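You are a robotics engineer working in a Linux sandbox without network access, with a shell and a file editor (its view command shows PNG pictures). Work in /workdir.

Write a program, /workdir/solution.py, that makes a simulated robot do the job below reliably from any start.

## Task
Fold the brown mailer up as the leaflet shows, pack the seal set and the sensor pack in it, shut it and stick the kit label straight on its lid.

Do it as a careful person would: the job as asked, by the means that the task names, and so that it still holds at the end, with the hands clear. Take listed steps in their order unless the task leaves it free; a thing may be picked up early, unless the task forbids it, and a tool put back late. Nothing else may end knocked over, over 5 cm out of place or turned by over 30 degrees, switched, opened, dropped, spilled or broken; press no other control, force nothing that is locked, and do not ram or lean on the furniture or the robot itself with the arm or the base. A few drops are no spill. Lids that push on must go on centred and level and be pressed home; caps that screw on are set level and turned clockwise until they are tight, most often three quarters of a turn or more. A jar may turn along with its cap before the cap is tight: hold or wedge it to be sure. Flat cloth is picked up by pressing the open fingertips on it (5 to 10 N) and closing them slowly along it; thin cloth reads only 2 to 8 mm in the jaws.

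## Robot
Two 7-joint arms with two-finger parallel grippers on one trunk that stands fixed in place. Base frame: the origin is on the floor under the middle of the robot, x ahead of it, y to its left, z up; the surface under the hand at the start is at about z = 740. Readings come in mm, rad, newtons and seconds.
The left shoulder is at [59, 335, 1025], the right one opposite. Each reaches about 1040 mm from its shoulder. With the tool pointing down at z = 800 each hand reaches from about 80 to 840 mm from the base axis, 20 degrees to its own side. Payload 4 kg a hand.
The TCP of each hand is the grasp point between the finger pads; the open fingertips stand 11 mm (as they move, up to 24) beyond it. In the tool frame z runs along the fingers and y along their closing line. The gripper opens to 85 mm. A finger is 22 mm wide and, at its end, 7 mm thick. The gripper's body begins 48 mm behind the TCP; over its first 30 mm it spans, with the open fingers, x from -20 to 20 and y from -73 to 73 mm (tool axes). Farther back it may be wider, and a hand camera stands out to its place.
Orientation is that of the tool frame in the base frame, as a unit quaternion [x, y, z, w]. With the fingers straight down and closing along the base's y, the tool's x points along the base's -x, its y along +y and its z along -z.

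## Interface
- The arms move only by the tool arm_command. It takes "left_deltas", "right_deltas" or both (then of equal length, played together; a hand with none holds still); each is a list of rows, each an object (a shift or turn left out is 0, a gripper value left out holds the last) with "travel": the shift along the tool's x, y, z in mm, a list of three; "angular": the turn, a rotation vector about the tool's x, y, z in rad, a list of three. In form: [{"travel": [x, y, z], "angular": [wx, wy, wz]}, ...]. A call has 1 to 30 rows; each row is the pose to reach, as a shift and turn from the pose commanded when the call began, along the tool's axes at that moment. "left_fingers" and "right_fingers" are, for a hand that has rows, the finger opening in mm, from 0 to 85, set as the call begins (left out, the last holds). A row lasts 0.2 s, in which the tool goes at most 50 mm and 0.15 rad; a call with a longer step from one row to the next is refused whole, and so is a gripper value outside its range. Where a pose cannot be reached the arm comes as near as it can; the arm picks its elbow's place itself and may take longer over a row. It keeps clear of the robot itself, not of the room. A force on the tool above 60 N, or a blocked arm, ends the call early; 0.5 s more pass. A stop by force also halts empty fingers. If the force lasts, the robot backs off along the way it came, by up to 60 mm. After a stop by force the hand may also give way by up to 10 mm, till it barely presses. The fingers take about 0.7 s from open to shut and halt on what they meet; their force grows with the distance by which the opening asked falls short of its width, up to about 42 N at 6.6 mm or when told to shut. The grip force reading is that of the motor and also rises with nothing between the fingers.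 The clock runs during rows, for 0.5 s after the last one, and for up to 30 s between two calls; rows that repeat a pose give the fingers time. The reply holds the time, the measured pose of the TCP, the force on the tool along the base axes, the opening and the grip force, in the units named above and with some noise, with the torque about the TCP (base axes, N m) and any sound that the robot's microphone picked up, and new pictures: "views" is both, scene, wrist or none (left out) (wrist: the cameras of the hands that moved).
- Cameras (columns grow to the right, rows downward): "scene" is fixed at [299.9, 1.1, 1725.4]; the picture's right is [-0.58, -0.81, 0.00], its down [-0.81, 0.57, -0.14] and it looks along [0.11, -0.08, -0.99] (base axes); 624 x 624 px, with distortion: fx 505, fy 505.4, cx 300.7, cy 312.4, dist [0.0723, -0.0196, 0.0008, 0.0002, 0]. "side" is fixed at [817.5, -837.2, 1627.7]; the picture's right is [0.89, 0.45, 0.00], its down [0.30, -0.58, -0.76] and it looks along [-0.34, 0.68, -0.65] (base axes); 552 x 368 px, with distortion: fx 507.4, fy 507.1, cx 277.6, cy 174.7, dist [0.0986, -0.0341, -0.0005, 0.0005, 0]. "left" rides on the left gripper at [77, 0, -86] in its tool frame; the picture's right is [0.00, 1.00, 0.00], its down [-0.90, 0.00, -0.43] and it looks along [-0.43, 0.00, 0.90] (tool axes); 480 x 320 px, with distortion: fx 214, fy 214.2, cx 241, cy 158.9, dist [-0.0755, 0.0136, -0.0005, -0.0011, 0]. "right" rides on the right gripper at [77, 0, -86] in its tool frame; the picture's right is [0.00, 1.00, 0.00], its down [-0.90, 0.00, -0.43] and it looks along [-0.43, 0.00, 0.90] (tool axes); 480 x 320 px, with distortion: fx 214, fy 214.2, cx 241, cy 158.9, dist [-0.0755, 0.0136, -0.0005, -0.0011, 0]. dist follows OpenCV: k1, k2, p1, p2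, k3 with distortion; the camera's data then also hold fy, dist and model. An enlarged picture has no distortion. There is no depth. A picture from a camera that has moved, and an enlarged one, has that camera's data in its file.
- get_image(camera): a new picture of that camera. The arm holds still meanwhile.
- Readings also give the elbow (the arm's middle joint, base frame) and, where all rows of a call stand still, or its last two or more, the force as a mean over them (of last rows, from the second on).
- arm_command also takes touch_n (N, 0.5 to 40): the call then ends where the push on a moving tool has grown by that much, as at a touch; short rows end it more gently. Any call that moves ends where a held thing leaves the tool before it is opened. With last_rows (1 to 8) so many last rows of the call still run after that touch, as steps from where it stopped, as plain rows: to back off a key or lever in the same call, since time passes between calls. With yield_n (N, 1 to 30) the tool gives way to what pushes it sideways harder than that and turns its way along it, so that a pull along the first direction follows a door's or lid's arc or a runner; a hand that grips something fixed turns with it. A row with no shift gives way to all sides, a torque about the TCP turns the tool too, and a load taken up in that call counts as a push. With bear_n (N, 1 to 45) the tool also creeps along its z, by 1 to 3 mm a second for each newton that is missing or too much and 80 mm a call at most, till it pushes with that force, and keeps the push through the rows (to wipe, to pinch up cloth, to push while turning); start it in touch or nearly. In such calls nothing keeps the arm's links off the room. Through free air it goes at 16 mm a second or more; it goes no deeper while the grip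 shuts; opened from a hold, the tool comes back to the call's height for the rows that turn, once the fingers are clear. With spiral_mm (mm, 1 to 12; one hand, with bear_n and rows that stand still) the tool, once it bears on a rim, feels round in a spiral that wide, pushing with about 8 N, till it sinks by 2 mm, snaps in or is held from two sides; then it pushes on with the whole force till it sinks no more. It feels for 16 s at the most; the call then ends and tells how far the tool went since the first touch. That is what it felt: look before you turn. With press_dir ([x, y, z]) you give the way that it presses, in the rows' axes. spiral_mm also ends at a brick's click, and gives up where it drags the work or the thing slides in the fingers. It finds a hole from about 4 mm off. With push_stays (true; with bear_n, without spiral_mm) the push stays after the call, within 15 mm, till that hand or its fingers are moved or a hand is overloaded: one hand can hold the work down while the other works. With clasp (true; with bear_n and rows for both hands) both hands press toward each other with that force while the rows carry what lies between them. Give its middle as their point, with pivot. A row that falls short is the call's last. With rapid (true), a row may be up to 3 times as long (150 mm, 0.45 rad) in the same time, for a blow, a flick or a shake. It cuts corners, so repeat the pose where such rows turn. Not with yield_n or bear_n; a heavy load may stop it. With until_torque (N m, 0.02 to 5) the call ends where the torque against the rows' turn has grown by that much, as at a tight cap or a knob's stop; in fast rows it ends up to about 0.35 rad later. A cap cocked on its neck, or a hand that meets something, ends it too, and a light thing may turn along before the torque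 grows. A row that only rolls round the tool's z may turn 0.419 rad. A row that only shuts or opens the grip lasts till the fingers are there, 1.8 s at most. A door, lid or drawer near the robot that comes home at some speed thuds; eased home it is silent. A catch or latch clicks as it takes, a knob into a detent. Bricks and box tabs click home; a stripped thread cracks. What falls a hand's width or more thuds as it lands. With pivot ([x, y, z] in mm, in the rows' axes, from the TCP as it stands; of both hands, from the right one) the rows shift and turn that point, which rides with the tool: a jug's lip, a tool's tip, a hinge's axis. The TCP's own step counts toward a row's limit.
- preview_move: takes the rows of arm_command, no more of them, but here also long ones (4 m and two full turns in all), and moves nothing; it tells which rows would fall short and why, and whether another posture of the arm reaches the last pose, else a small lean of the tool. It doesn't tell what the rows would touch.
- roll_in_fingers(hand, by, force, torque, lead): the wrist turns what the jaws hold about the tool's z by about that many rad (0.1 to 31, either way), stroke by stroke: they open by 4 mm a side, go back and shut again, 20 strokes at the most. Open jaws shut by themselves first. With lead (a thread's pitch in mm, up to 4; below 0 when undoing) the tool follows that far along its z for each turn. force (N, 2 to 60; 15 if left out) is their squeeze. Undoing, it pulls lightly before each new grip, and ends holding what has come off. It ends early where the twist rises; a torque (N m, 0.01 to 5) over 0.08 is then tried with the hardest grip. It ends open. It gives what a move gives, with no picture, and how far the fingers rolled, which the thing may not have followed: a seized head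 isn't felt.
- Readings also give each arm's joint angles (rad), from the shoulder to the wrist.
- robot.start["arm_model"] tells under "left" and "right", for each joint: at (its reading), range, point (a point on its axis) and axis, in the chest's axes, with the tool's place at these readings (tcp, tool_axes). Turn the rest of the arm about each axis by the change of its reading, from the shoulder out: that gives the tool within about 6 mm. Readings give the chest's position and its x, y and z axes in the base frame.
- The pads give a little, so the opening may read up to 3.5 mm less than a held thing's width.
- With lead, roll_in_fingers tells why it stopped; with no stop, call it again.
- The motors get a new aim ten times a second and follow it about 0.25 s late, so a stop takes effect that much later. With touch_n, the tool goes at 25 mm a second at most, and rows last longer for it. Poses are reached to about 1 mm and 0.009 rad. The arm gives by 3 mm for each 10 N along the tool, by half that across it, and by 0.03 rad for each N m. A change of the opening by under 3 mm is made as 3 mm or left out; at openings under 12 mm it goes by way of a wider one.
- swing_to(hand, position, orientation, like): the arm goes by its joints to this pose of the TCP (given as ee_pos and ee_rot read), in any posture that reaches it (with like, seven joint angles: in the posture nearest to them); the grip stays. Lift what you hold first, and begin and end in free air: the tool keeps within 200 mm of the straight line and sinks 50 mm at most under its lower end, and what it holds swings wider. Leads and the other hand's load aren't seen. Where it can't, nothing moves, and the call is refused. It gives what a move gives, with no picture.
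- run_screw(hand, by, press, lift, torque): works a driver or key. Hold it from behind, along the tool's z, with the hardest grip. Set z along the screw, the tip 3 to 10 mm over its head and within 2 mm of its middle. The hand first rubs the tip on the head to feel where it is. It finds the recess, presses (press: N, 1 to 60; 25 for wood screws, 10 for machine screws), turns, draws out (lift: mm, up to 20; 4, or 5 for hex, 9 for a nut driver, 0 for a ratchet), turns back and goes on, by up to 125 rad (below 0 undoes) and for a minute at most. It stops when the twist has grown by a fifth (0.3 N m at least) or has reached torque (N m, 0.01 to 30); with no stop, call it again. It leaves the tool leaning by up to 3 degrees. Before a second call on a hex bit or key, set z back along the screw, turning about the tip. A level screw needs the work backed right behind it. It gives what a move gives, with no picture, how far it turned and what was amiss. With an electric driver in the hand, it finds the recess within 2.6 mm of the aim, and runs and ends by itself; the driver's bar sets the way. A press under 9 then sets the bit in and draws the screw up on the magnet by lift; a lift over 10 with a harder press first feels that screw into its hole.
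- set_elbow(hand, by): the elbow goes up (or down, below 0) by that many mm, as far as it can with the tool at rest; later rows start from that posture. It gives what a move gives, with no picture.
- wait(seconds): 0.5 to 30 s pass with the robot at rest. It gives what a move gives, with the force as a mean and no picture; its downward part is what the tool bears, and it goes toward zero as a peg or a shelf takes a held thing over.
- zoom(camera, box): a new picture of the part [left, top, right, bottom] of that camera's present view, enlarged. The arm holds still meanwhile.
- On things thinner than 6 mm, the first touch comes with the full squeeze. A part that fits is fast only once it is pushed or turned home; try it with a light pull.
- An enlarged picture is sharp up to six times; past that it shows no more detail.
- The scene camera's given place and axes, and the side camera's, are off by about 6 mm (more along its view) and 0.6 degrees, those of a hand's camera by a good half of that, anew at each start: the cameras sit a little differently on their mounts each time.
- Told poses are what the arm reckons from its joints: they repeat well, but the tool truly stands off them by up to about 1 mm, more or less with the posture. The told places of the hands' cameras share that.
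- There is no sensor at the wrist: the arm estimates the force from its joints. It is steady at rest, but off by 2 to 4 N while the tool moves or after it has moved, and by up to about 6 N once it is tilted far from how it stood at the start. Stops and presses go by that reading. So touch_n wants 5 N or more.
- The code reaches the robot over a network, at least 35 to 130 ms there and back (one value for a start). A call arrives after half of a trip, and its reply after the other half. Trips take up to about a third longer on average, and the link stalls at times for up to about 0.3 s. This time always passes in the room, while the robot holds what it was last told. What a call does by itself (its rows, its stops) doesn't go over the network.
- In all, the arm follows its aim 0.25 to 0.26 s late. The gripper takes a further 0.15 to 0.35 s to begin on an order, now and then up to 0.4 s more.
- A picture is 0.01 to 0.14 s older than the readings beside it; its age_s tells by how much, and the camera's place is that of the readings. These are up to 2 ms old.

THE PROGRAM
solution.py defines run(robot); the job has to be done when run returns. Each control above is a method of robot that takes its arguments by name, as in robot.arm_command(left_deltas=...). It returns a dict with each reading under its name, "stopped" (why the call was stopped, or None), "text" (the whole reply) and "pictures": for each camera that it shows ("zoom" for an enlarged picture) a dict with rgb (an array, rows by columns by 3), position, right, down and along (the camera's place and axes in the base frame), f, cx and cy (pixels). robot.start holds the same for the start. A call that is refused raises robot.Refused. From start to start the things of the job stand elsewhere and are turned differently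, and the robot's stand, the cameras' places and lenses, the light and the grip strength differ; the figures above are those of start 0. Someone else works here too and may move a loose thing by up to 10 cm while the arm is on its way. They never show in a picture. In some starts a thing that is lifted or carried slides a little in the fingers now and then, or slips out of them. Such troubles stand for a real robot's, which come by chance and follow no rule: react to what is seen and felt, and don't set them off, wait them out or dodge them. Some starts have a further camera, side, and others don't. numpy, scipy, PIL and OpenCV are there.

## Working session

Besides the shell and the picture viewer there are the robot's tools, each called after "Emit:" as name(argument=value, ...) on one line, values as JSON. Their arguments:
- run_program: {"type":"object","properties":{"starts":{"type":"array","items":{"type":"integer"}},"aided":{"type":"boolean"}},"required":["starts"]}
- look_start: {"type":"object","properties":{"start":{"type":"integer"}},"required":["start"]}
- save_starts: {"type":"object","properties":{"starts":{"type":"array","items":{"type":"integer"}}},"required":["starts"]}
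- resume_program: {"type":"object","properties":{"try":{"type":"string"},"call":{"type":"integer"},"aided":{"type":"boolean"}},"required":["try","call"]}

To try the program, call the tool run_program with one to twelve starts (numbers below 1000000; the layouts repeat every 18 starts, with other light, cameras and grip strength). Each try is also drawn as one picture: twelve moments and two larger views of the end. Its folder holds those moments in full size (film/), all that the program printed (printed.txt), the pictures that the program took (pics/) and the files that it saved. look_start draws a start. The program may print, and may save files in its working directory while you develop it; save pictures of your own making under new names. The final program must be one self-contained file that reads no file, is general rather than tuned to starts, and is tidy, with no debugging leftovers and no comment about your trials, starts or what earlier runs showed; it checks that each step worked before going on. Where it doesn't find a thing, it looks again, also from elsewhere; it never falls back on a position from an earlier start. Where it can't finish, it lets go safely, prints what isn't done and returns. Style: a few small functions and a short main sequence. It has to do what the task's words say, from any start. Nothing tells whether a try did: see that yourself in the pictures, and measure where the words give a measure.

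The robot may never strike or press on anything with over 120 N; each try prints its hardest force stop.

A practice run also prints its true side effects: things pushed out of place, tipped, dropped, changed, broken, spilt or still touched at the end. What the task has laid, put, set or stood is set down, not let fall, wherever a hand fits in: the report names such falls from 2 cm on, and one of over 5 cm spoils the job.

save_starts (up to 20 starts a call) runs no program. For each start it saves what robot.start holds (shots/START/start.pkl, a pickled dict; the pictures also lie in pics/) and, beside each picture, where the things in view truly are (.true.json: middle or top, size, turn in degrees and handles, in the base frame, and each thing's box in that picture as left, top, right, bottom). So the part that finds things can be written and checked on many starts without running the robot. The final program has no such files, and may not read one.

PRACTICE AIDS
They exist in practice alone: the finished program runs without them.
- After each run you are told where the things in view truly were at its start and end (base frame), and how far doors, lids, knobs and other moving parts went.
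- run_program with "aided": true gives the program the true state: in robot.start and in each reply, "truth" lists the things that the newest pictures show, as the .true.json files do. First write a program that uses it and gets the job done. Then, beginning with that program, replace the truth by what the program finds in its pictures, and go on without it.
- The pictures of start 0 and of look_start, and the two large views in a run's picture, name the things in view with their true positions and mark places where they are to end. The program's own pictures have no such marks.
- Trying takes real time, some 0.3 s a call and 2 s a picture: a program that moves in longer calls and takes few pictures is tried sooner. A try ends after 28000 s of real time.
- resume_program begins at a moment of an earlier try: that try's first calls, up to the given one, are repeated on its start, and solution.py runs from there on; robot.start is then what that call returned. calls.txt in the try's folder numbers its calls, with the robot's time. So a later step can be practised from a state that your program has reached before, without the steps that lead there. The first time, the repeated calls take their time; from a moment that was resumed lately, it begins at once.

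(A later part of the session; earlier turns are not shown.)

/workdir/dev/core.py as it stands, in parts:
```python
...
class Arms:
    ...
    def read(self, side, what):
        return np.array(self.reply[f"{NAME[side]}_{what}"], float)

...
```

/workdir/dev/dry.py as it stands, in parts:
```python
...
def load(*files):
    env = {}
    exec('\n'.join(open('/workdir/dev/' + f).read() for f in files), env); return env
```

```bash
cd /workdir; cat dev/geom.py dev/dry.py dev/kin.py dev/sheet.py; cat /tmp/t2.py; cat tmp/top.py
```

```text
"""Offline clearance model."""
import numpy as np, sys
sys.path.insert(0, '/workdir/dev')
from core import *
def hand_boxes(w):
    tip = finger_reach(w); h = w / 2; B = []
    def box(name, lo, hi): B.append((name, (np.array(lo, float) + hi) / 2, np.eye(3), (np.array(hi, float) - lo) / 2))
    def link(name, a, b, hx, t):
        a, b = np.array(a, float), np.array(b, float); d = unit(b - a)
        B.append((name, vec(0, *(a + b) / 2), np.array([[1,0,0],[0,d[1],d[0]],[0,-d[0],d[1]]]), vec(hx, t, np.linalg.norm(b - a) / 2 + t * 0.7)))
    q = 0.8 * (1 - w / 85)
    for s in (-1, 1):
        o = lambda a, b: sorted((s * a, s * b))
        y = o(h, h + 7); box('pad', (-11, y[0], tip - 37.5), (11, y[1], tip))
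        y = o(h + 7, h + 13); box('finger', (-7.5, y[0], tip - 42), (7.5, y[1], tip - 6.5))
        j = (s * (h + 7.5), tip - 44.5); k = (s * (h + 25.5), tip - 51)
        e = (s * (30.6 + 31.5 * np.cos(q) + 4.1 * np.sin(q)), -83.5 + 31.5 * np.sin(q) - 4.1 * np.cos(q))
        link('follower', j, k, 13.5, 6); link('inner', j, (s * 13.2, -77.5), 19.5, 6); link('coupler', k, e, 13.5, 6); link('driver', e, (s * 30.6, -83.5), 8, 7)
    box('palm', (-18, -20, -75), (18, 20, -49)); box('palm2', (-20, -42, -105), (20, 42, -70))
    for a in (0, 45):
        B.append(('base', vec(0, 0, -190), turn(UP, a), vec(33, 33, 86)))
    box('wrist', (-46, -46, -355), (46, 46, -265))
    box('backbox', (-57, -14, -120), (-31, 14, -82)); box('vision', (30, -46, -168), (80, 46, -143))
    B.append(('camera', vec(79, 0, -101), turn((0,1,0), -25), vec(13, 13, 13))); B.append(('bracket', vec(50, 0, -117), turn((0,1,0), -25), vec(20, 5, 4)))
    return B
def placed(pose, w):
    p, R = pose
    return [(n, p + R @ c, R @ A, h) for n, c, A, h in hand_boxes(w)]
def box_points(b, d=5):
    n, c, A, h = b; g = [np.linspace(-x, x, max(2, int(2 * x / d) + 1)) for x in h]
    P = np.stack(np.meshgrid(*g, indexing='ij'), -1).reshape(-1, 3); P = P[(np.abs(np.abs(P) - h) < 1e-6).any(1)]
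    return c + P @ A.T
def sdf(b, P):
    n, c, A, h = b; q = np.abs((P - c) @ A) - h
def hands_gap(a, b):
    best = (1e9, '', '')
    for x in a:
        near = [y for y in b if np.linalg.norm(x[1] - y[1]) - np.linalg.norm(x[3]) - np.linalg.norm(y[3]) < best[0]]
        if near:
            P = box_points(x, 7)
            for y in near: best = min(best, (round(float(sdf(y, P).min()), 1), x[0], y[0]))
    return best
import cv2
def panels(a):
    """name -> (origin, e1, e2 (outward), polygon) in the box frame for hinge angles a."""
    g = lambda k: a.get(k, 0); out = {}
    def child(name, par, at, out2, ang, poly):
        o, e1, e2 = par; n = np.cross(e1, e2); n = n * par_sign[id(par)]
        d = out2[0] * e1 + out2[1] * e2; t = abs(out2[1]) * e1 + abs(out2[0]) * e2
        f = (o + at[0] * e1 + at[1] * e2, t, d * cos(ang) + n * sin(ang)); nn = n * cos(ang) - d * sin(ang)
        par_sign[id(f)] = np.sign(np.cross(f[1], f[2]) @ nn); out[name] = (*f, np.array(poly, float)); keep.append(f); return f
    base = (vec(0,0,1.4), vec(1,0,0), vec(0,1,0)); par_sign = {id(base): 1}; keep = [base]
    out['base'] = (*base, np.array([(-88,-51.5),(88,-51.5),(88,51.5),(-88,51.5)]))
    rect = lambda w, l: [(-w,0),(w,0),(w,l),(-w,l)]
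    F = child('F', base, (0,-51.5), (0,-1), g('F'), rect(85, 56)); Bk = child('B', base, (0,51.5), (0,1), g('B'), rect(85, 57))
    L = child('lid', Bk, (0,57), (0,1), g('lid'), rect(77, 99.7)); child('tuck', L, (0,99.7), (0,1), g('tuck'), [(-72,0),(72,0),(72,30),(65,44),(50,50),(-50,50),(-65,44),(-72,30)])
    ear = [(2,0),(2,42.5),(6,46.5),(38,46.5),(53,21),(54.5,0)]
    for s, k in ((-1,'l'), (1,'r')):
        child(k+'fe', F, (85*s,0), (s,0), g(k+'fe'), ear); child(k+'be', Bk, (85*s,0), (s,0), g(k+'be'), ear)
        child(k+'W', L, (77*s,0), (s,0), g(k+'W'), [(0.5,0),(5.5,16),(12,25),(19.5,32),(36.5,44),(44,47.5),(74.5,47.5),(92,0)])
        O = child(k+'O', base, (88*s,0), (s,0), g(k+'O'), rect(52.5, 57)); T = child(k+'T', O, (0,57), (0,1), g(k+'T'), rect(48, 7))
        child(k+'I', T, (0,7), (0,1), g(k+'I'), [(-48,0),(48,0),(45.5,54.5),(-45.5,54.5)])
    return out
_grid = {}
def panel_points(name, pan):
    o, e1, e2, poly = pan
    if name not in _grid:
        c = poly.astype('f4'); G = [(x, y) for x in np.arange(-90, 95, 4.) for y in np.arange(-52, 101, 4.) if cv2.pointPolygonTest(c, (x, y), False) > 0]
        for p, q in zip(poly, np.roll(poly, -1, 0)): G += list(np.linspace(p, q, int(np.linalg.norm(q - p) / 2) + 2))
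        _grid[name] = np.array(G)
    G = _grid[name]; return o + G[:, :1] * e1 + G[:, 1:] * e2
def card_gaps(hand, ang, limit=6):
    res = []
    for name, pan in panels(ang).items():
        P = panel_points(name, pan); d = min((round(float(sdf(b, P).min()) - 1.4, 1), b[0]) for b in hand)
        if d[0] < limit: res.append(f'{name}:{d[1]}{d[0]}')
    z = min((round(float(box_points(b, 100)[:, 2].min()), 1), b[0]) for b in hand)
    if z[0] < limit: res.append(f'table:{z[1]}{z[0]}')
    return ' '.join(res)
class Local(Frame):
    def __init__(s): Frame.__init__(s, 0, 0, 0); s.origin = vec(0, 0, 0)
LB = Local()
def hand(point, tool, w=0, finger=None): return placed(LB.pose(np.array(point, float), tool, w, finger), w)
def arc(h, d, r, a): return np.array(h, float) + r * (np.array(d) * cos(a) + UP * sin(a))
def sweep(H, base, key, angles, names):
    best = (99,)
    for a in angles:
        for name, pan in panels({**base, key: a}).items():
            if name in names:
                P = panel_points(name, pan); best = min(best, min((round(float(sdf(b, P).min()) - 1.4, 1), b[0], name, a) for b in H))
    return best
def wrist_reach(side, box, point, tool, w=0, finger=None):
    p, R = box.pose(np.array(point, float), tool, w, finger); return round(float(np.linalg.norm(p - 309.5 * R[:, 2] - vec(59, -335 * side, 1025))))
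"""Dry run: integrates the rows, prints the gaps between hands and card."""
import sys; sys.path.insert(0, '/workdir/dev')
import geom as G
import numpy as np
from scipy.spatial.transform import Rotation as Ro
N = {'left': -1, 'right': 1}
class Dry:
    Refused = Exception; hands = True
    def __init__(s, box, poses, ang, limit=8, skip=()):
        s.box, s.ang, s.limit, s.skip = box, dict(ang), limit, set(skip)
        s.P = {n: poses[k] for n, k in N.items()}; s.w = {'left': 0., 'right': 0.}; s.n = 0; s.start = s.reply(); s.calls = 0; s.T = {}
    def reply(s):
        r = {'stopped': None, 'text': '', 't': 0, 'pictures': {}}
        for n in N:
            r[n + '_ee_pos'] = s.P[n][0].tolist(); r[n + '_ee_rot'] = Ro.from_matrix(s.P[n][1]).as_quat().tolist()
            r[n + '_grip_width'] = s.w[n]; r[n + '_force'] = [0, 0, 0]; r[n + '_joint angles'] = [0] * 7; r[n + '_grip_force'] = 0
        return r
    def hand(s, n):
        p, R = s.P[n]; return G.placed((s.box.local(p), s.box.axes.T @ R), s.w[n])
    def arm_command(s, **a):
        s.n += 1; P0 = dict(s.P); best = {}; reach = []
        pans = {k: G.panel_points(k, p) for k, p in G.panels(s.ang).items() if k not in s.skip}
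        for n in N:
            if n + '_fingers' in a: s.w[n] = a[n + '_fingers']
        count = max(len(a.get(n + '_deltas', [])) for n in N); last = {}
        for i in range(count):
            moved = False
            for n in N:
                if n + '_deltas' in a:
                    d = a[n + '_deltas'][i]; p, R = P0[n]
                    assert np.linalg.norm(p + R @ d['travel'] - s.P[n][0]) < 50.01
                    new = (p + R @ d['travel'], R @ Ro.from_rotvec(d['angular']).as_matrix()); old = s.P[n]
                    if i and np.allclose(new[0], old[0]) and np.allclose(new[1], old[1]): continue
                    moved = True
                    for k in ((0.5, 1) if np.linalg.norm(new[0] - old[0]) > 16 else (1,)):
                        s.P[n] = (old[0] + k * (new[0] - old[0]), new[1]); H = s.hand(n)
                        for name, Q in pans.items():
                            c = Q.mean(0); r = np.linalg.norm(Q - c, axis=1).max()
                            for b in H:
                                if np.linalg.norm(b[1] - c) - r - np.linalg.norm(b[3]) < s.limit:
                                    g = float(G.sdf(b, Q).min()) - 1.4
                                    if g < best.get((n, name), (s.limit,))[0]: best[n, name] = (g, b[0], i)
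                        z = min((float(b[1][2] - np.abs(b[2][2]) @ b[3]), b[0]) for b in H if b[0] not in ('pad', 'finger'))
                        if z[0] < best.get((n, 'table'), (s.limit,))[0]: best[n, 'table'] = (*z, i)
                    w = np.linalg.norm(new[0] - 309.5 * new[1][:, 2] - [59, -335 * N[n], 1025]); 
                    if not 265 < w < 715: reach.append(f'{n[0]}{w:.0f}')
            if moved and s.hands and np.linalg.norm(s.P['left'][0] - s.P['right'][0]) < 330 and (i % 3 == 0 or i == count - 1):
                g = G.hands_gap(s.hand('left'), s.hand('right'))
                if g[0] < best.get(('h', 'ands'), (25,))[0]: best['h', 'ands'] = (g[0], g[1] + '/' + g[2], i)
        ends = ' '.join(f"{n[0].upper()}{np.round(s.box.local(s.P[n][0] + s.P[n][1][:, 2] * G.finger_reach(s.w[n]))).astype(int).tolist()}w{s.w[n]:.0f}" for n in N if n + '_deltas' in a)
        if best or reach: print(f'#{s.n} {ends} ({count}):', ' '.join(f'{k[0][0]}.{k[1]}={v[0]:.0f}({v[1]}@{v[2]})' for k, v in best.items()), 'REACH ' + reach[0] + '..' + reach[-1] if reach else '')
        return s.reply()
    def state(s, *a, **k): pass
    def set(s, **k): s.ang.update(k)
    def snap(s, *a, **k): return []
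def load(*files):
    env = {}
    exec('\n'.join(open('/workdir/dev/' + f).read() for f in files), env); return env
import pickle, numpy as np, sys
sys.path.insert(0,'/workdir/dev')
from core import *
from scipy.optimize import least_squares
S=pickle.load(open('/workdir/shots/15/start.pkl','rb'))
CH=np.array([0,0,1025.])
def fk(side,q):
    m=S['arm_model'][NAME[side]]; R=np.eye(3); t=np.zeros(3); pts=[]
    for a,p,d in zip(m['axis'],m['point'],np.array(q)-m['at']):
        p=np.array(p); pts.append(R@p+t+CH); r=Rotation.from_rotvec(unit(a)*d).as_matrix()
        t=R@(p-r@p)+t; R=R@r
    return R@m['tcp']+t+CH, R@np.array(m['tool_axes']).T, pts
def ik(side,pose,q0=(0,0.4,0,1.7,0,1.1,0),w=(.3,.1,1,0,0,0,0)):
    q0=np.array(q0,float)
    def f(q):
        p,R,_=fk(side,q); return np.r_[p-pose[0],300*Rotation.from_matrix(R.T@pose[1]).as_rotvec(),np.array(w)*(q-q0)]
    r=least_squares(f,q0); return r.x, np.linalg.norm(r.fun[:6])
def follow(side,poses,q=(0,0.4,0,1.7,0,1.1,0)):
    for p in poses: q,e=ik(side,p,q,w=(1,1,1,1,1,1,1))
    return q,e
if __name__=='__main__':
    np.set_printoptions(precision=2,suppress=True)
    box=Frame(420,0,-90)
    for side in (LEFT,RIGHT):
        for h in (90,-90,0):
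            for out in (30,45,60,75):
                ps=[box.pose(vec(side*55,41,118),attitude(side,h*k,out*k,-10*k)) for k in (0,.25,.5,.75,1)]
                print(side,h,out,*follow(side,ps),ik(side,ps[-1],follow(side,ps)[0]*[1,1,0,1,1,1,1])[0])
import sys,glob,os
from PIL import Image
d=sorted(glob.glob('/workdir/runs/*'),key=lambda p:int(os.path.basename(p).split('_')[0]))[-1]
a=sys.argv[1:]
if a and a[0][0]=='r': d=glob.glob('/workdir/runs/'+a.pop(0)[1:]+'*')[0]
fs=sorted(glob.glob(d+'/s*.jpg'))
if a: fs=[fs[int(i)] for i in a]
n=len(fs); cols=min(n,4 if n>6 else 3); rows=-(-n//cols); S=min(624,1600//cols)
W=Image.new('RGB',(cols*S,rows*S))
for j,f in enumerate(fs):
    im=Image.open(f); k=S/max(im.size); im=im.resize((int(im.size[0]*k),int(im.size[1]*k)),Image.LANCZOS); W.paste(im,((j%cols)*S,(j//cols)*S))
W.save('/workdir/tmp/sheet.png'); print(d,n)
import sys; sys.path.insert(0,'/workdir/dev')
from dry import *
E=load('core.py','fold.py','shut.py'); globals().update({k:v for k,v in E.items() if not k.startswith('__')})
box=Frame(412,11,-94)
ang=dict(F=90,B=90,lid=10,lO=90,lT=81,lI=98,lfe=90,rfe=90,lbe=90,rbe=90,rO=90,rT=80,rI=100)
d=Dry(box,{LEFT:box.pose(vec(-150,-80,130),attitude(LEFT,90,20)),RIGHT:box.pose(vec(260,-20,200),attitude(RIGHT,0,20),22)},ang,skip=('rfe','rbe','lfe','lbe'))
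d.T['seal set'] = dict(centre=[433, 320, 748], yaw=-65); d.T['sensor pack'] = dict(centre=[667, 178, 748], yaw=58)
a=Arms(d); pack(a,box,d)
import pickle,numpy as np,cv2
def proj(c,P):
    d=P-c['position']; z=d@c['along']; x=(d@c['right'])/z; y=(d@c['down'])/z
    k1,k2,p1,p2,k3=c['dist']; r2=x*x+y*y; s=1+k1*r2+k2*r2*r2
    return c['f']*(x*s+2*p1*x*y+p2*(r2+2*x*x))+c['cx'], c['fy']*(y*s+p1*(r2+2*y*y)+2*p2*x*y)+c['cy']
ims=[]
for i in range(18):
    c=pickle.load(open(f'shots/{i}/start.pkl','rb'))['pictures']['scene']
    Y,X=np.meshgrid(np.arange(600,-600,-3.),np.arange(950,150,-3.))
    x,y=proj(c,np.dstack([X,Y,X*0+740]))
    r=cv2.remap(c['rgb'][...,::-1].copy(),x.astype('f4'),y.astype('f4'),cv2.INTER_LINEAR)
    for xx in (300,500,700): cv2.line(r,(0,(950-xx)//3),(400,(950-xx)//3),(0,255,255),1)
    for yy in (-300,0,300): cv2.line(r,((600-yy)//3,0),((600-yy)//3,300),(0,255,255),1)
    cv2.putText(r,str(i),(3,20),0,.7,(0,0,255),2); ims.append(r)
ims+= [ims[0]*0]*2
cv2.imwrite('tmp/top.png',np.vstack([np.hstack(ims[k*4:k*4+4]) for k in range(5)]))
```

```bash
cd /workdir; python3 - <<'E'
import json,glob
for n in range(18):
    row=[]
    for m in (n,n+18):
        T={}
        for f in glob.glob(f'shots/{m}/pics/*.true.json'):
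            for t in json.load(open(f))['things']: T[t['name']]=t
        row.append(' '.join(f"{k[:6]}({T[k]['centre'][0]:.0f},{T[k]['centre'][1]:.0f},{T[k].get('yaw',0):.0f})" for k in T if not k.startswith('brown mailer ')))
    print(n,row[0]); print('  ',row[1])
E
```

```text
0 brown (368,-28,-108) seal s(571,192,-169) sensor(469,273,141) kit la(508,-305,-79) label (592,-289,-79)
   brown (368,-28,-108) seal s(571,192,-169) sensor(469,273,141) kit la(508,-305,-79) label (592,-289,-79)
1 brown (347,5,-79) seal s(482,299,54) sensor(406,426,173) kit la(368,-289,-98) label (452,-301,-98) leafle(754,-1,-88)
   brown (347,5,-79) seal s(482,299,54) sensor(406,426,173) kit la(368,-289,-98) label (452,-301,-98)
2 brown (357,-27,-71) seal s(460,379,177) sensor(259,218,160) kit la(519,-386,-95) label (604,-394,-95)
   brown (357,-27,-71) seal s(460,379,177) sensor(259,218,160) kit la(519,-386,-95) leafle(769,53,-83)
3 brown (340,-116,-103) seal s(569,50,-91) sensor(483,130,-122) kit la(465,-415,-127) label (533,-466,-127)
   brown (340,-116,-103) seal s(569,50,-91) sensor(483,130,-122) kit la(465,-415,-127) label (533,-466,-127)
4 brown (421,29,-108) seal s(475,371,19) sensor(625,271,149) kit la(569,-243,-120) label (643,-286,-120)
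   brown (421,29,-108) seal s(475,371,19) sensor(625,271,149) kit la(569,-243,-120) label (643,-286,-120)
5 brown (450,-52,-128) seal s(667,173,-129) sensor(611,409,-58) kit la(550,-387,-72) label (631,-361,-72)
   brown (450,-52,-128) seal s(667,173,-129) sensor(611,409,-58) kit la(550,-387,-72) label (631,-360,-72)
6 brown (549,11,105) seal s(328,288,-137) sensor(527,354,108) kit la(507,-370,-59) label (580,-326,-59)
   brown (549,11,105) seal s(328,288,-137) sensor(527,354,108) kit la(507,-370,-59)
7 brown (332,-89,-74) seal s(362,184,19) sensor(614,227,106) kit la(497,-364,-69) label (576,-333,-69)
   brown (332,-89,-74) seal s(362,184,19) sensor(614,227,106) kit la(497,-364,-69) label (576,-333,-69)
8 brown (366,74,-89) seal s(653,215,74) sensor(493,295,-128) kit la(525,-258,-95) label (610,-265,-95)
   brown (366,74,-89) seal s(653,215,74) sensor(493,295,-128) kit la(525,-258,-95) label (610,-265,-95)
9 brown (436,-105,-83) seal s(527,307,-28) sensor(298,138,33) kit la(617,-364,-115)
   brown (436,-105,-83) seal s(527,307,-28) sensor(298,138,33) kit la(617,-364,-115)
10 brown (414,-71,-108) seal s(517,258,-35) sensor(589,106,-73) kit la(459,-290,-112) label (538,-322,-112)
   brown (414,-71,-108) seal s(517,258,-35) sensor(589,106,-73) kit la(459,-290,-112) label (538,-322,-112)
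11 brown (386,19,-60) seal s(483,280,-77) sensor(389,262,-52) kit la(615,-271,-104) label (697,-291,-104)
   brown (386,19,-60) seal s(483,281,-77) sensor(389,263,-52) kit la(615,-271,-104)
12 brown (366,-30,-100) seal s(544,318,38) sensor(576,161,102) kit la(505,-324,-120)
   brown (366,-30,-100) seal s(544,317,38) sensor(576,160,102) kit la(505,-324,-120) label (579,-367,-120)
13 brown (456,98,-106) seal s(349,331,-130) sensor(536,360,51) kit la(416,-305,-76) label (499,-284,-76)
   brown (456,98,-106) seal s(349,331,-130) sensor(536,360,51) kit la(416,-305,-76)
14 brown (376,1,-119) seal s(381,303,-138) sensor(609,104,-146) kit la(499,-378,-72) label (580,-353,-72)
   brown (376,1,-119) seal s(381,303,-138) sensor(609,104,-146) kit la(499,-378,-72) label (580,-353,-72)
15 brown (472,-23,-107) seal s(433,320,-65) sensor(667,178,58) kit la(580,-322,-102) label (663,-340,-102)
   brown (472,-23,-107) seal s(433,320,-65) sensor(667,178,58) kit la(580,-322,-102)
16 brown (490,165,-102) seal s(579,488,-169) sensor(738,392,-7) kit la(566,-307,-87)
   brown (490,165,-102) seal s(579,488,-169) sensor(739,391,-7) kit la(566,-307,-87)
17 brown (333,135,-114) seal s(328,447,61) sensor(561,332,-119) kit la(390,-220,-72) label (471,-194,-72)
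   brown (333,135,-114) seal s(328,446,61) sensor(561,332,-119) kit la(390,-220,-72) label (471,-194,-72) leafle(737,74,-83)
```

View /workdir/start0/pics/000_scene.png

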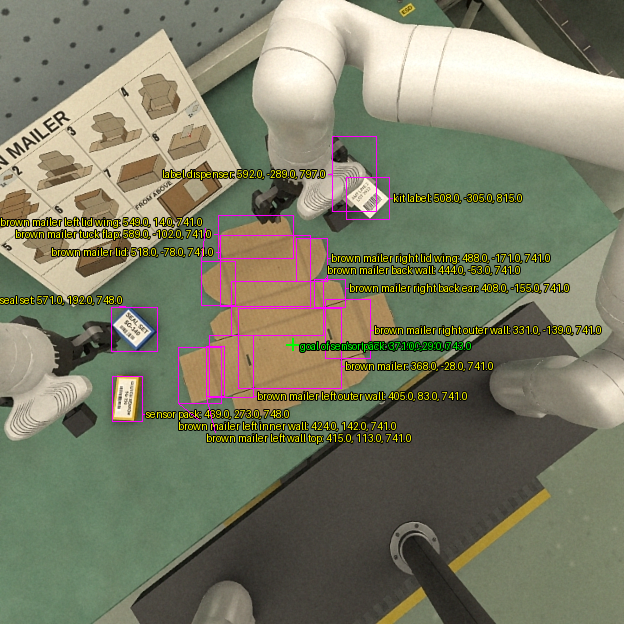

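```bash
cd /workdir; cat > tmp/cams.py <<'E'
import pickle,numpy as np,cv2,json,glob
np.set_printoptions(precision=2,suppress=True,linewidth=200)
def proj(c,P):
    d=P-c['position']; z=d@c['along']; x=(d@c['right'])/z; y=(d@c['down'])/z
    k1,k2,p1,p2,k3=c['dist']; r2=x*x+y*y; s=1+k1*r2+k2*r2*r2
    return c['f']*(x*s+2*p1*x*y+p2*(r2+2*x*x))+c['cx'], c['fy']*(y*s+p1*(r2+2*y*y)+2*p2*x*y)+c['cy']
for i in range(36):
    S=pickle.load(open(f'shots/{i}/start.pkl','rb')); c=S['pictures']['scene']
    T={t['name']:t for f in glob.glob(f'shots/{i}/pics/*.true.json') for t in json.load(open(f))['things']}
    P=np.array([[300,230,740],[300,-230,740],[680,-130,740],[680,130,740.]]); x,y=proj(c,P); H,W=c['rgb'].shape[:2]
    m=T['brown mailer']; cx,cy=proj(c,np.array(m['centre'],float)+[30,0,0])
    rgb=c['rgb'].reshape(-1,3).astype(float)+1
    g=rgb[(rgb[:,1]>rgb[:,0]*1.15)]
    card=np.median(c['rgb'][int(cy)-8:int(cy)+8,int(cx)-8:int(cx)+8].reshape(-1,3),0)
    print(i,np.array(c['position']).round(),round(c['f']),(W,H),'margin',int(min(x.min(),y.min(),W-x.max(),H-y.max())),'side' in S['pictures'],'z',m['centre'][2],'table',np.median(g,0),'card',card, 'wrist f',round(S['pictures']['left']['f']),S['pictures']['left']['rgb'].shape[:2])
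E
python3 tmp/cams.py
```

```text
0 [ 300.    1. 1725.] 505 (624, 624) margin 136 True z 741.0 table [102. 127. 101.] card [176. 142.  95.] wrist f 214 (320, 480)
1 [ 188.  166. 1801.] 521 (624, 624) margin 151 True z 741.0 table [62. 80. 68.] card [114.  92.  65.] wrist f 214 (320, 480)
2 [  54.  187. 2135.] 731 (624, 624) margin 152 True z 741.0 table [ 91. 119. 102.] card [161. 137.  98.] wrist f 214 (320, 480)
3 [ 140.   10. 1690.] 638 (624, 624) margin 10 True z 741.0 table [ 92. 120.  98.] card [161. 137.  94.] wrist f 214 (320, 480)
4 [ 289.  165. 1729.] 571 (624, 624) margin 126 True z 741.0 table [ 98. 127. 109.] card [172. 145. 105.] wrist f 214 (320, 480)
5 [ 362.  -12. 1830.] 439 (624, 624) margin 185 True z 741.0 table [116. 145. 113.] card [196. 161. 107.] wrist f 214 (320, 480)
6 [ 206.   67. 1790.] 495 (624, 624) margin 203 True z 741.0 table [102. 129. 113.] card [171. 141. 104.] wrist f 214 (320, 480)
7 [ -71.  -14. 2027.] 850 (624, 624) margin 98 True z 741.0 table [ 84. 108.  89.] card [145.  119.5  83. ] wrist f 214 (320, 480)
8 [ 263.   48. 1750.] 524 (624, 624) margin 185 True z 741.0 table [106. 129. 106.] card [183. 146. 100.] wrist f 214 (320, 480)
9 [ -57. -175. 2107.] 850 (624, 624) margin 118 True z 741.0 table [ 78. 103.  90.] card [142. 120.  87.] wrist f 214 (320, 480)
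10 [ 224. -136. 1728.] 610 (624, 624) margin 122 True z 741.0 table [ 98. 117.  97.] card [171. 134.  91.] wrist f 214 (320, 480)
11 [ 164.   40. 1716.] 585 (624, 624) margin 168 True z 741.0 table [ 97. 115.  94.] card [170. 131.  88.] wrist f 214 (320, 480)
12 [ 274.  -94. 1760.] 538 (624, 624) margin 147 True z 741.0 table [103. 134. 116.] card [188. 160. 117.] wrist f 214 (320, 480)
13 [ 757. -132. 1772.] 582 (624, 624) margin 71 True z 741.0 table [ 93. 122. 107.] card [165. 140. 104.] wrist f 214 (320, 480)
14 [ 101. -203. 1729.] 526 (624, 624) margin 178 True z 741.0 table [117. 145. 113.] card [203. 164. 109.] wrist f 214 (320, 480)
15 [ 220.   70. 2122.] 762 (624, 624) margin 153 True z 741.0 table [113. 145. 119.] card [200. 170. 119.] wrist f 214 (320, 480)
16 [ 326.  164. 1826.] 501 (624, 624) margin 143 True z 741.0 table [ 80. 104.  93.] card [147.  124.   93.5] wrist f 214 (320, 480)
17 [ 115.  162. 1807.] 556 (624, 624) margin 181 True z 741.0 table [ 92. 121.  98.] card [159. 136.  93.] wrist f 214 (320, 480)
18 [ 159.   -1. 1694.] 541 (624, 624) margin 157 True z 741.0 table [ 90. 114.  99.] card [155. 127.  92.] wrist f 214 (320, 480)
19 [ 164.  112. 1800.] 476 (624, 624) margin 175 True z 741.0 table [64. 88. 78.] card [111.  98.  72.] wrist f 214 (320, 480)
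20 [  54.  -50. 1785.] 496 (624, 624) margin 177 True z 741.0 table [ 94. 121. 104.] card [163. 135.  97.] wrist f 214 (320, 480)
21 [ 205.  -12. 1707.] 613 (624, 624) margin 114 True z 741.0 table [ 93. 117.  95.] card [164. 134.  92.] wrist f 214 (320, 480)
22 [ 242.  -35. 1719.] 562 (624, 624) margin 120 True z 741.0 table [ 97. 124. 105.] card [172. 143. 103.] wrist f 214 (320, 480)
23 [ 380.  108. 1831.] 499 (624, 624) margin 175 True z 741.0 table [ 88. 112.  96.] card [155. 128.  93.] wrist f 214 (320, 480)
24 [ 240.   70. 1796.] 491 (624, 624) margin 196 True z 741.0 table [105. 132. 105.] card [177. 146.  99.] wrist f 214 (320, 480)
25 [  89.   66. 1705.] 580 (624, 624) margin 112 True z 741.0 table [ 84. 114. 101.] card [150. 131.  99.] wrist f 214 (320, 480)
26 [ 279.   65. 1749.] 549 (624, 624) margin 147 True z 741.0 table [102. 130. 113.] card [177. 147. 108.] wrist f 214 (320, 480)
27 [ 123. -122. 1802.] 590 (624, 624) margin 132 True z 741.0 table [113. 145. 122.] card [191. 161. 115.] wrist f 214 (320, 480)
28 [ 110.   16. 1698.] 601 (624, 624) margin 116 True z 741.0 table [115. 148. 130.] card [195. 164. 122.] wrist f 214 (320, 480)
29 [ 182. -324. 2038.] 783 (624, 624) margin 115 True z 741.0 table [ 88. 113. 100.] card [158. 131.  97.] wrist f 214 (320, 480)
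30 [ 150.  -80. 1731.] 582 (624, 624) margin 150 True z 741.0 table [104. 132. 116.] card [181. 150. 111.] wrist f 214 (320, 480)
31 [ 201.   85. 1820.] 580 (624, 624) margin 150 True z 741.0 table [101. 131. 112.] card [180. 152. 110.] wrist f 214 (320, 480)
32 [ 168. -214. 1758.] 572 (624, 624) margin 132 True z 741.0 table [ 97. 125. 107.] card [172. 143. 105.] wrist f 214 (320, 480)
33 [ 353.    6. 1792.] 559 (624, 624) margin 188 True z 741.0 table [ 92. 120. 101.] card [160. 138.  97.] wrist f 214 (320, 480)
34 [ 208.  -24. 1784.] 437 (624, 624) margin 99 True z 741.0 table [100. 127. 111.] card [173. 143. 105.] wrist f 214 (320, 480)
35 [ 112.  -48. 1760.] 563 (624, 624) margin 114 True z 741.0 table [ 90. 118. 105.] card [153. 131.  98.] wrist f 214 (320, 480)
```

```bash
cd /workdir; ls runs/034_start15 runs/034_start15/pics | head -30; f=$(ls runs/034_start15/pics/*zoom*.json | head -1); cat $f; du -sh runs; df -h . | tail -1; python3 - <<'E'
import pickle,numpy as np,cv2
ims=[]
for i in (1,7,13,25):
    S=pickle.load(open(f'/workdir/shots/{i}/start.pkl','rb'))
    ims.append(np.vstack([S['pictures'][k]['rgb'][...,::-1] for k in ('left','right')]))
cv2.imwrite('/workdir/tmp/a.png',np.hstack(ims))
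print(S['pictures']['left'].keys())
E
```

```text
runs/034_start15:
calls.txt
film
film.png
pics
printed.txt
s00.jpg
s01.jpg
s02.jpg
s03.jpg
s04.jpg
s05.jpg
s06.jpg
s07.jpg
s08.jpg
s09.jpg
solution.py

runs/034_start15/pics:
293_scene.json
293_scene.png
294_zoom.json
294_zoom.png
295_zoom.json
295_zoom.png
299_zoom.json
299_zoom.png
301_zoom.json
301_zoom.png
312_zoom.json
{"position": [219.7, 69.9, 2121.8], "right": [-0.4835, -0.8753, 0.0], "down": [-0.8608, 0.4755, -0.1818], "along": [0.1591, -0.0879, -0.9833], "f": 2147.0, "cx": 397.9, "cy": 273.9, "age_s": 0.026}366M	runs
/dev/vda        252G  1.9G   80G   3% /
dict_keys(['position', 'right', 'down', 'along', 'f', 'cx', 'cy', 'fy', 'dist', 'model', 'age_s', 'rgb'])
```

View /workdir/tmp/a.png

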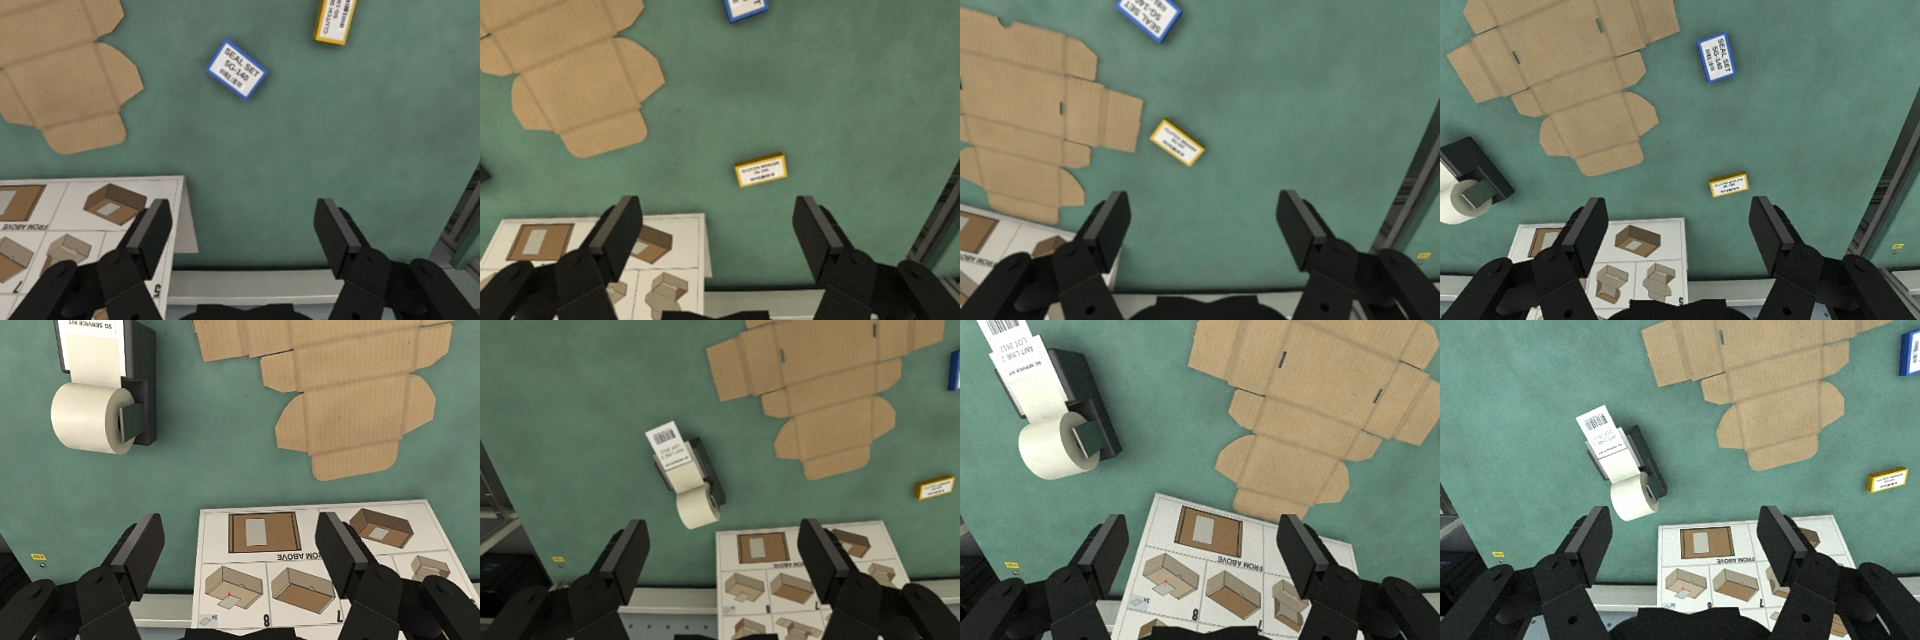

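```bash
cd /workdir; python3 - <<'E'
import json,glob
L={}
for m in range(36):
    for f in glob.glob(f'shots/{m}/pics/*.true.json'):
        for t in json.load(open(f))['things']:
            if t['name'].startswith('leaf'): L[m%18]=t
for k in sorted(L): print(k,L[k])
E
grep -h -i "leaflet" runs/*/printed.txt | head -3; ls; cat > tmp/top2.py <<'E'
import pickle,numpy as np,cv2,json,glob
exec(open('tmp/top.py').read().split('ims=[]')[0])
X,Y=np.meshgrid(np.arange(100,1000,2.),np.arange(-640,640,2.),indexing='ij')
out=[]
for i in range(18):
    free=np.zeros(X.shape,bool)
    for m in (i,i+18):
        S=pickle.load(open(f'shots/{m}/start.pkl','rb'))
        for k,c in S['pictures'].items():
            if k=='side': continue
            rgb=cv2.GaussianBlur(c['rgb'],(0,0),1).astype(float)+1
            ch=np.log(rgb[...,[0,2]]/rgb[...,1:2]); g=ch[(ch[...,0]<-.12)&(rgb[...,1]>40)]; t=np.median(g,0)
            tb=(np.linalg.norm(ch-t,axis=2)<.1)&(rgb[...,1]>35)
            x,y=proj(c,np.dstack([X,Y,X*0+740])); ok=(np.dstack([X,Y,X*0+740])-c['position'])@c['along']>150
            free|=(cv2.remap(tb.astype('u1'),x.astype('f4'),y.astype('f4'),cv2.INTER_NEAREST)>0)&ok
    im=np.dstack([free*90,free*160,free*90]).astype('u1')[::-1,::-1].copy()
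    for xx in (300,500,700,900): cv2.line(im,(0,(1000-xx)//2),(640,(1000-xx)//2),(0,255,255),1)
    for yy in (-300,0,300): cv2.line(im,((640-yy)//2,0),((640-yy)//2,450),(0,255,255),1)
    cv2.putText(im,str(i),(3,40),0,1.5,(0,0,255),3); out.append(cv2.resize(im,None,fx=.6,fy=.6,interpolation=cv2.INTER_AREA))
out+=[out[0]*0]*2
cv2.imwrite('tmp/top.png',np.vstack([np.hstack(out[k*4:k*4+4]) for k in range(5)]))
E
python3 tmp/top2.py
```

```text
1 {'name': 'leaflet', 'centre': [754.0, -1.0, 873.0], 'size': [420.0, 193.0, 265.0], 'yaw': -88.0, 'tilt': 0, 'foot_top_z': [740.0, 1005.0], 'box': [-10, 174, 200, 332]}
2 {'name': 'leaflet', 'centre': [769.0, 53.0, 873.0], 'size': [420.0, 193.0, 265.0], 'yaw': -83.0, 'tilt': 0, 'foot_top_z': [740.0, 1005.0], 'box': [-10, 165, 234, 333]}
17 {'name': 'leaflet', 'centre': [737.0, 74.0, 873.0], 'size': [420.0, 193.0, 265.0], 'yaw': -83.0, 'tilt': 0, 'foot_top_z': [740.0, 1005.0], 'box': [-10, 178, 186, 332]}
dev
pics
runs
shots
solution.py
start0
tmp
```

View /workdir/tmp/top.png

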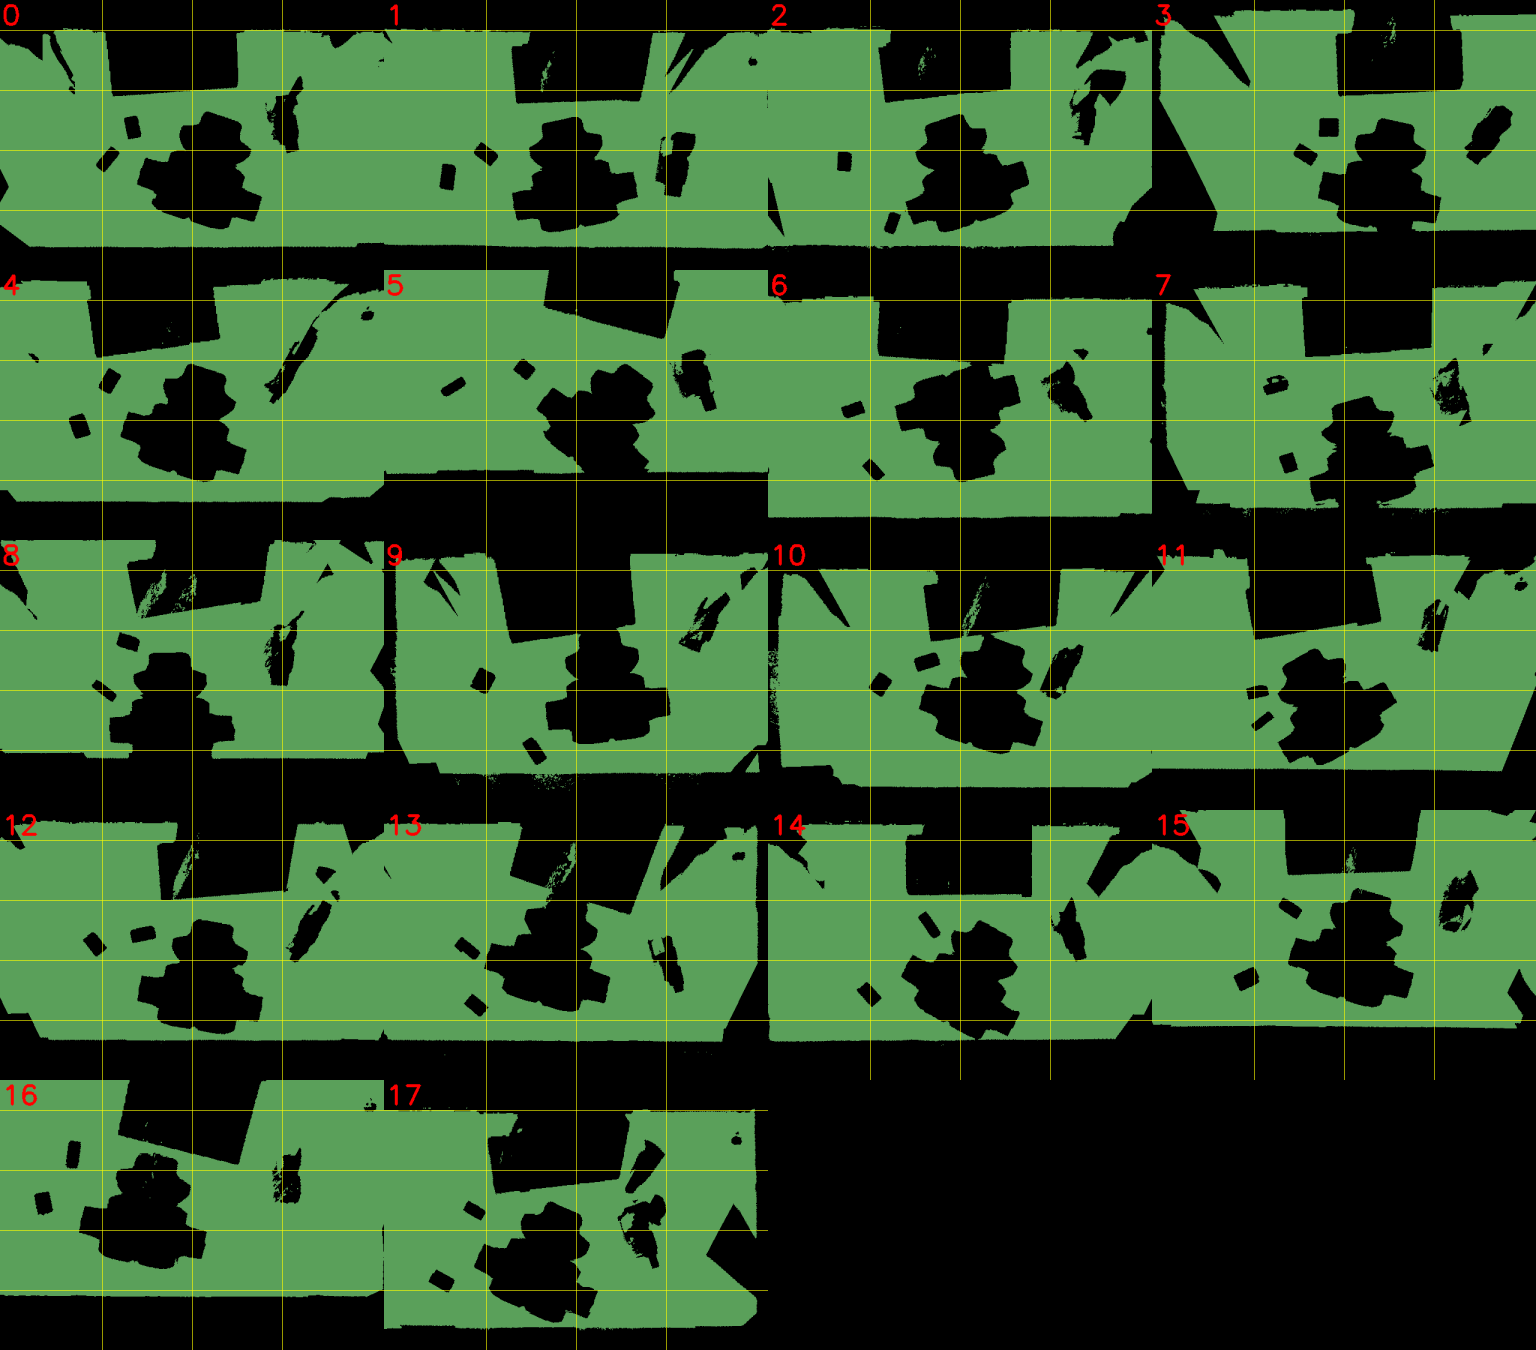

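View /workdir/start0/pics/000_side.png

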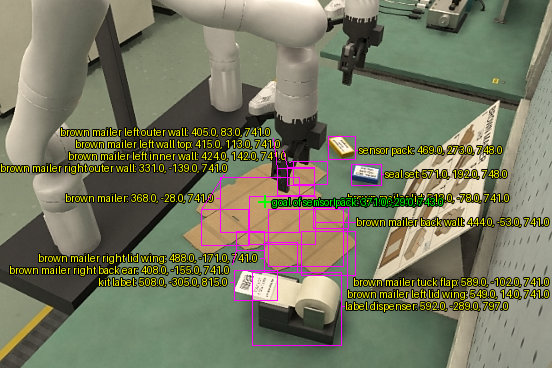

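```bash
cd /workdir
ls runs/018_start15/pics runs/023_start15/pics runs/026_start15/pics runs/037_start15/pics | grep png | tr '\n' ' '; cat > tmp/hue.py <<'E'
import numpy as np,cv2,pickle,glob,sys
def tone(rgb):
    t=np.log(cv2.GaussianBlur(rgb.astype('f4'),(0,0),.8)+3)
    h=np.dstack([t[...,0]-t[...,1],t[...,2]-t[...,1],t[...,1]])
    g=(h[...,0]<-.12)&(h[...,1]<.05)&(h[...,2]>3.7)
    return h-np.median(h[g],0)
ims=[cv2.imread(sorted(glob.glob(f'runs/{r}_start15/pics/*zoom.png'))[k])[...,::-1] for r,k in (('018',-1),('034',1),('034',5))]
for i,k in ((13,'right'),(13,'left'),(19,'scene')): ims.append(pickle.load(open(f'shots/{i}/start.pkl','rb'))['pictures'][k]['rgb'])
cols=[]
for im in ims:
    h=tone(im); H=np.histogram2d(h[...,1].ravel(),h[...,0].ravel(),300,[[-1.5,1.5],[-1.5,1.5]])[0]
    H=np.dstack([np.clip(np.log1p(H)*45,0,255).astype('u1')]*3); H=cv2.resize(H[20:280,70:240],(300,460),interpolation=0)
    for a in (-.5,0,.5): 
        x=int((a*100+150-70)*300/170); cv2.line(H,(x,0),(x,460),(0,90,255),1); y=int((a*100+150-20)*460/260); cv2.line(H,(0,y),(300,y),(0,90,255),1)
    cols.append(np.vstack([cv2.resize(im[...,::-1],(300,300),interpolation=cv2.INTER_AREA),H]))
cv2.imwrite('tmp/a.png',np.hstack(cols))
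E
python3 tmp/hue.py
```

```text
064_zoom.png 065_scene.png 066_zoom.png 071_zoom.png 074_zoom.png 076_zoom.png 079_zoom.png 080_zoom.png 085_zoom.png 087_zoom.png 088_zoom.png 092_zoom.png 094_zoom.png 095_zoom.png 102_zoom.png 106_zoom.png 108_zoom.png 109_zoom.png 113_zoom.png 115_zoom.png 116_zoom.png 119_zoom.png 122_zoom.png 187_scene.png 188_zoom.png 192_zoom.png 193_side.png 194_zoom.png 197_zoom.png 199_zoom.png 201_zoom.png 203_zoom.png 205_zoom.png 208_zoom.png 209_zoom.png 248_scene.png 249_zoom.png 251_zoom.png 253_zoom.png 256_zoom.png 258_zoom.png 260_zoom.png 262_zoom.png 264_zoom.png 266_zoom.png 267_side.png 268_zoom.png 271_zoom.png 374_zoom.png 377_scene.png 378_zoom.png 380_zoom.png 382_zoom.png 384_zoom.png 386_zoom.png 389_zoom.png 393_zoom.png 397_zoom.png 400_zoom.png 402_zoom.png 403_zoom.png 
```

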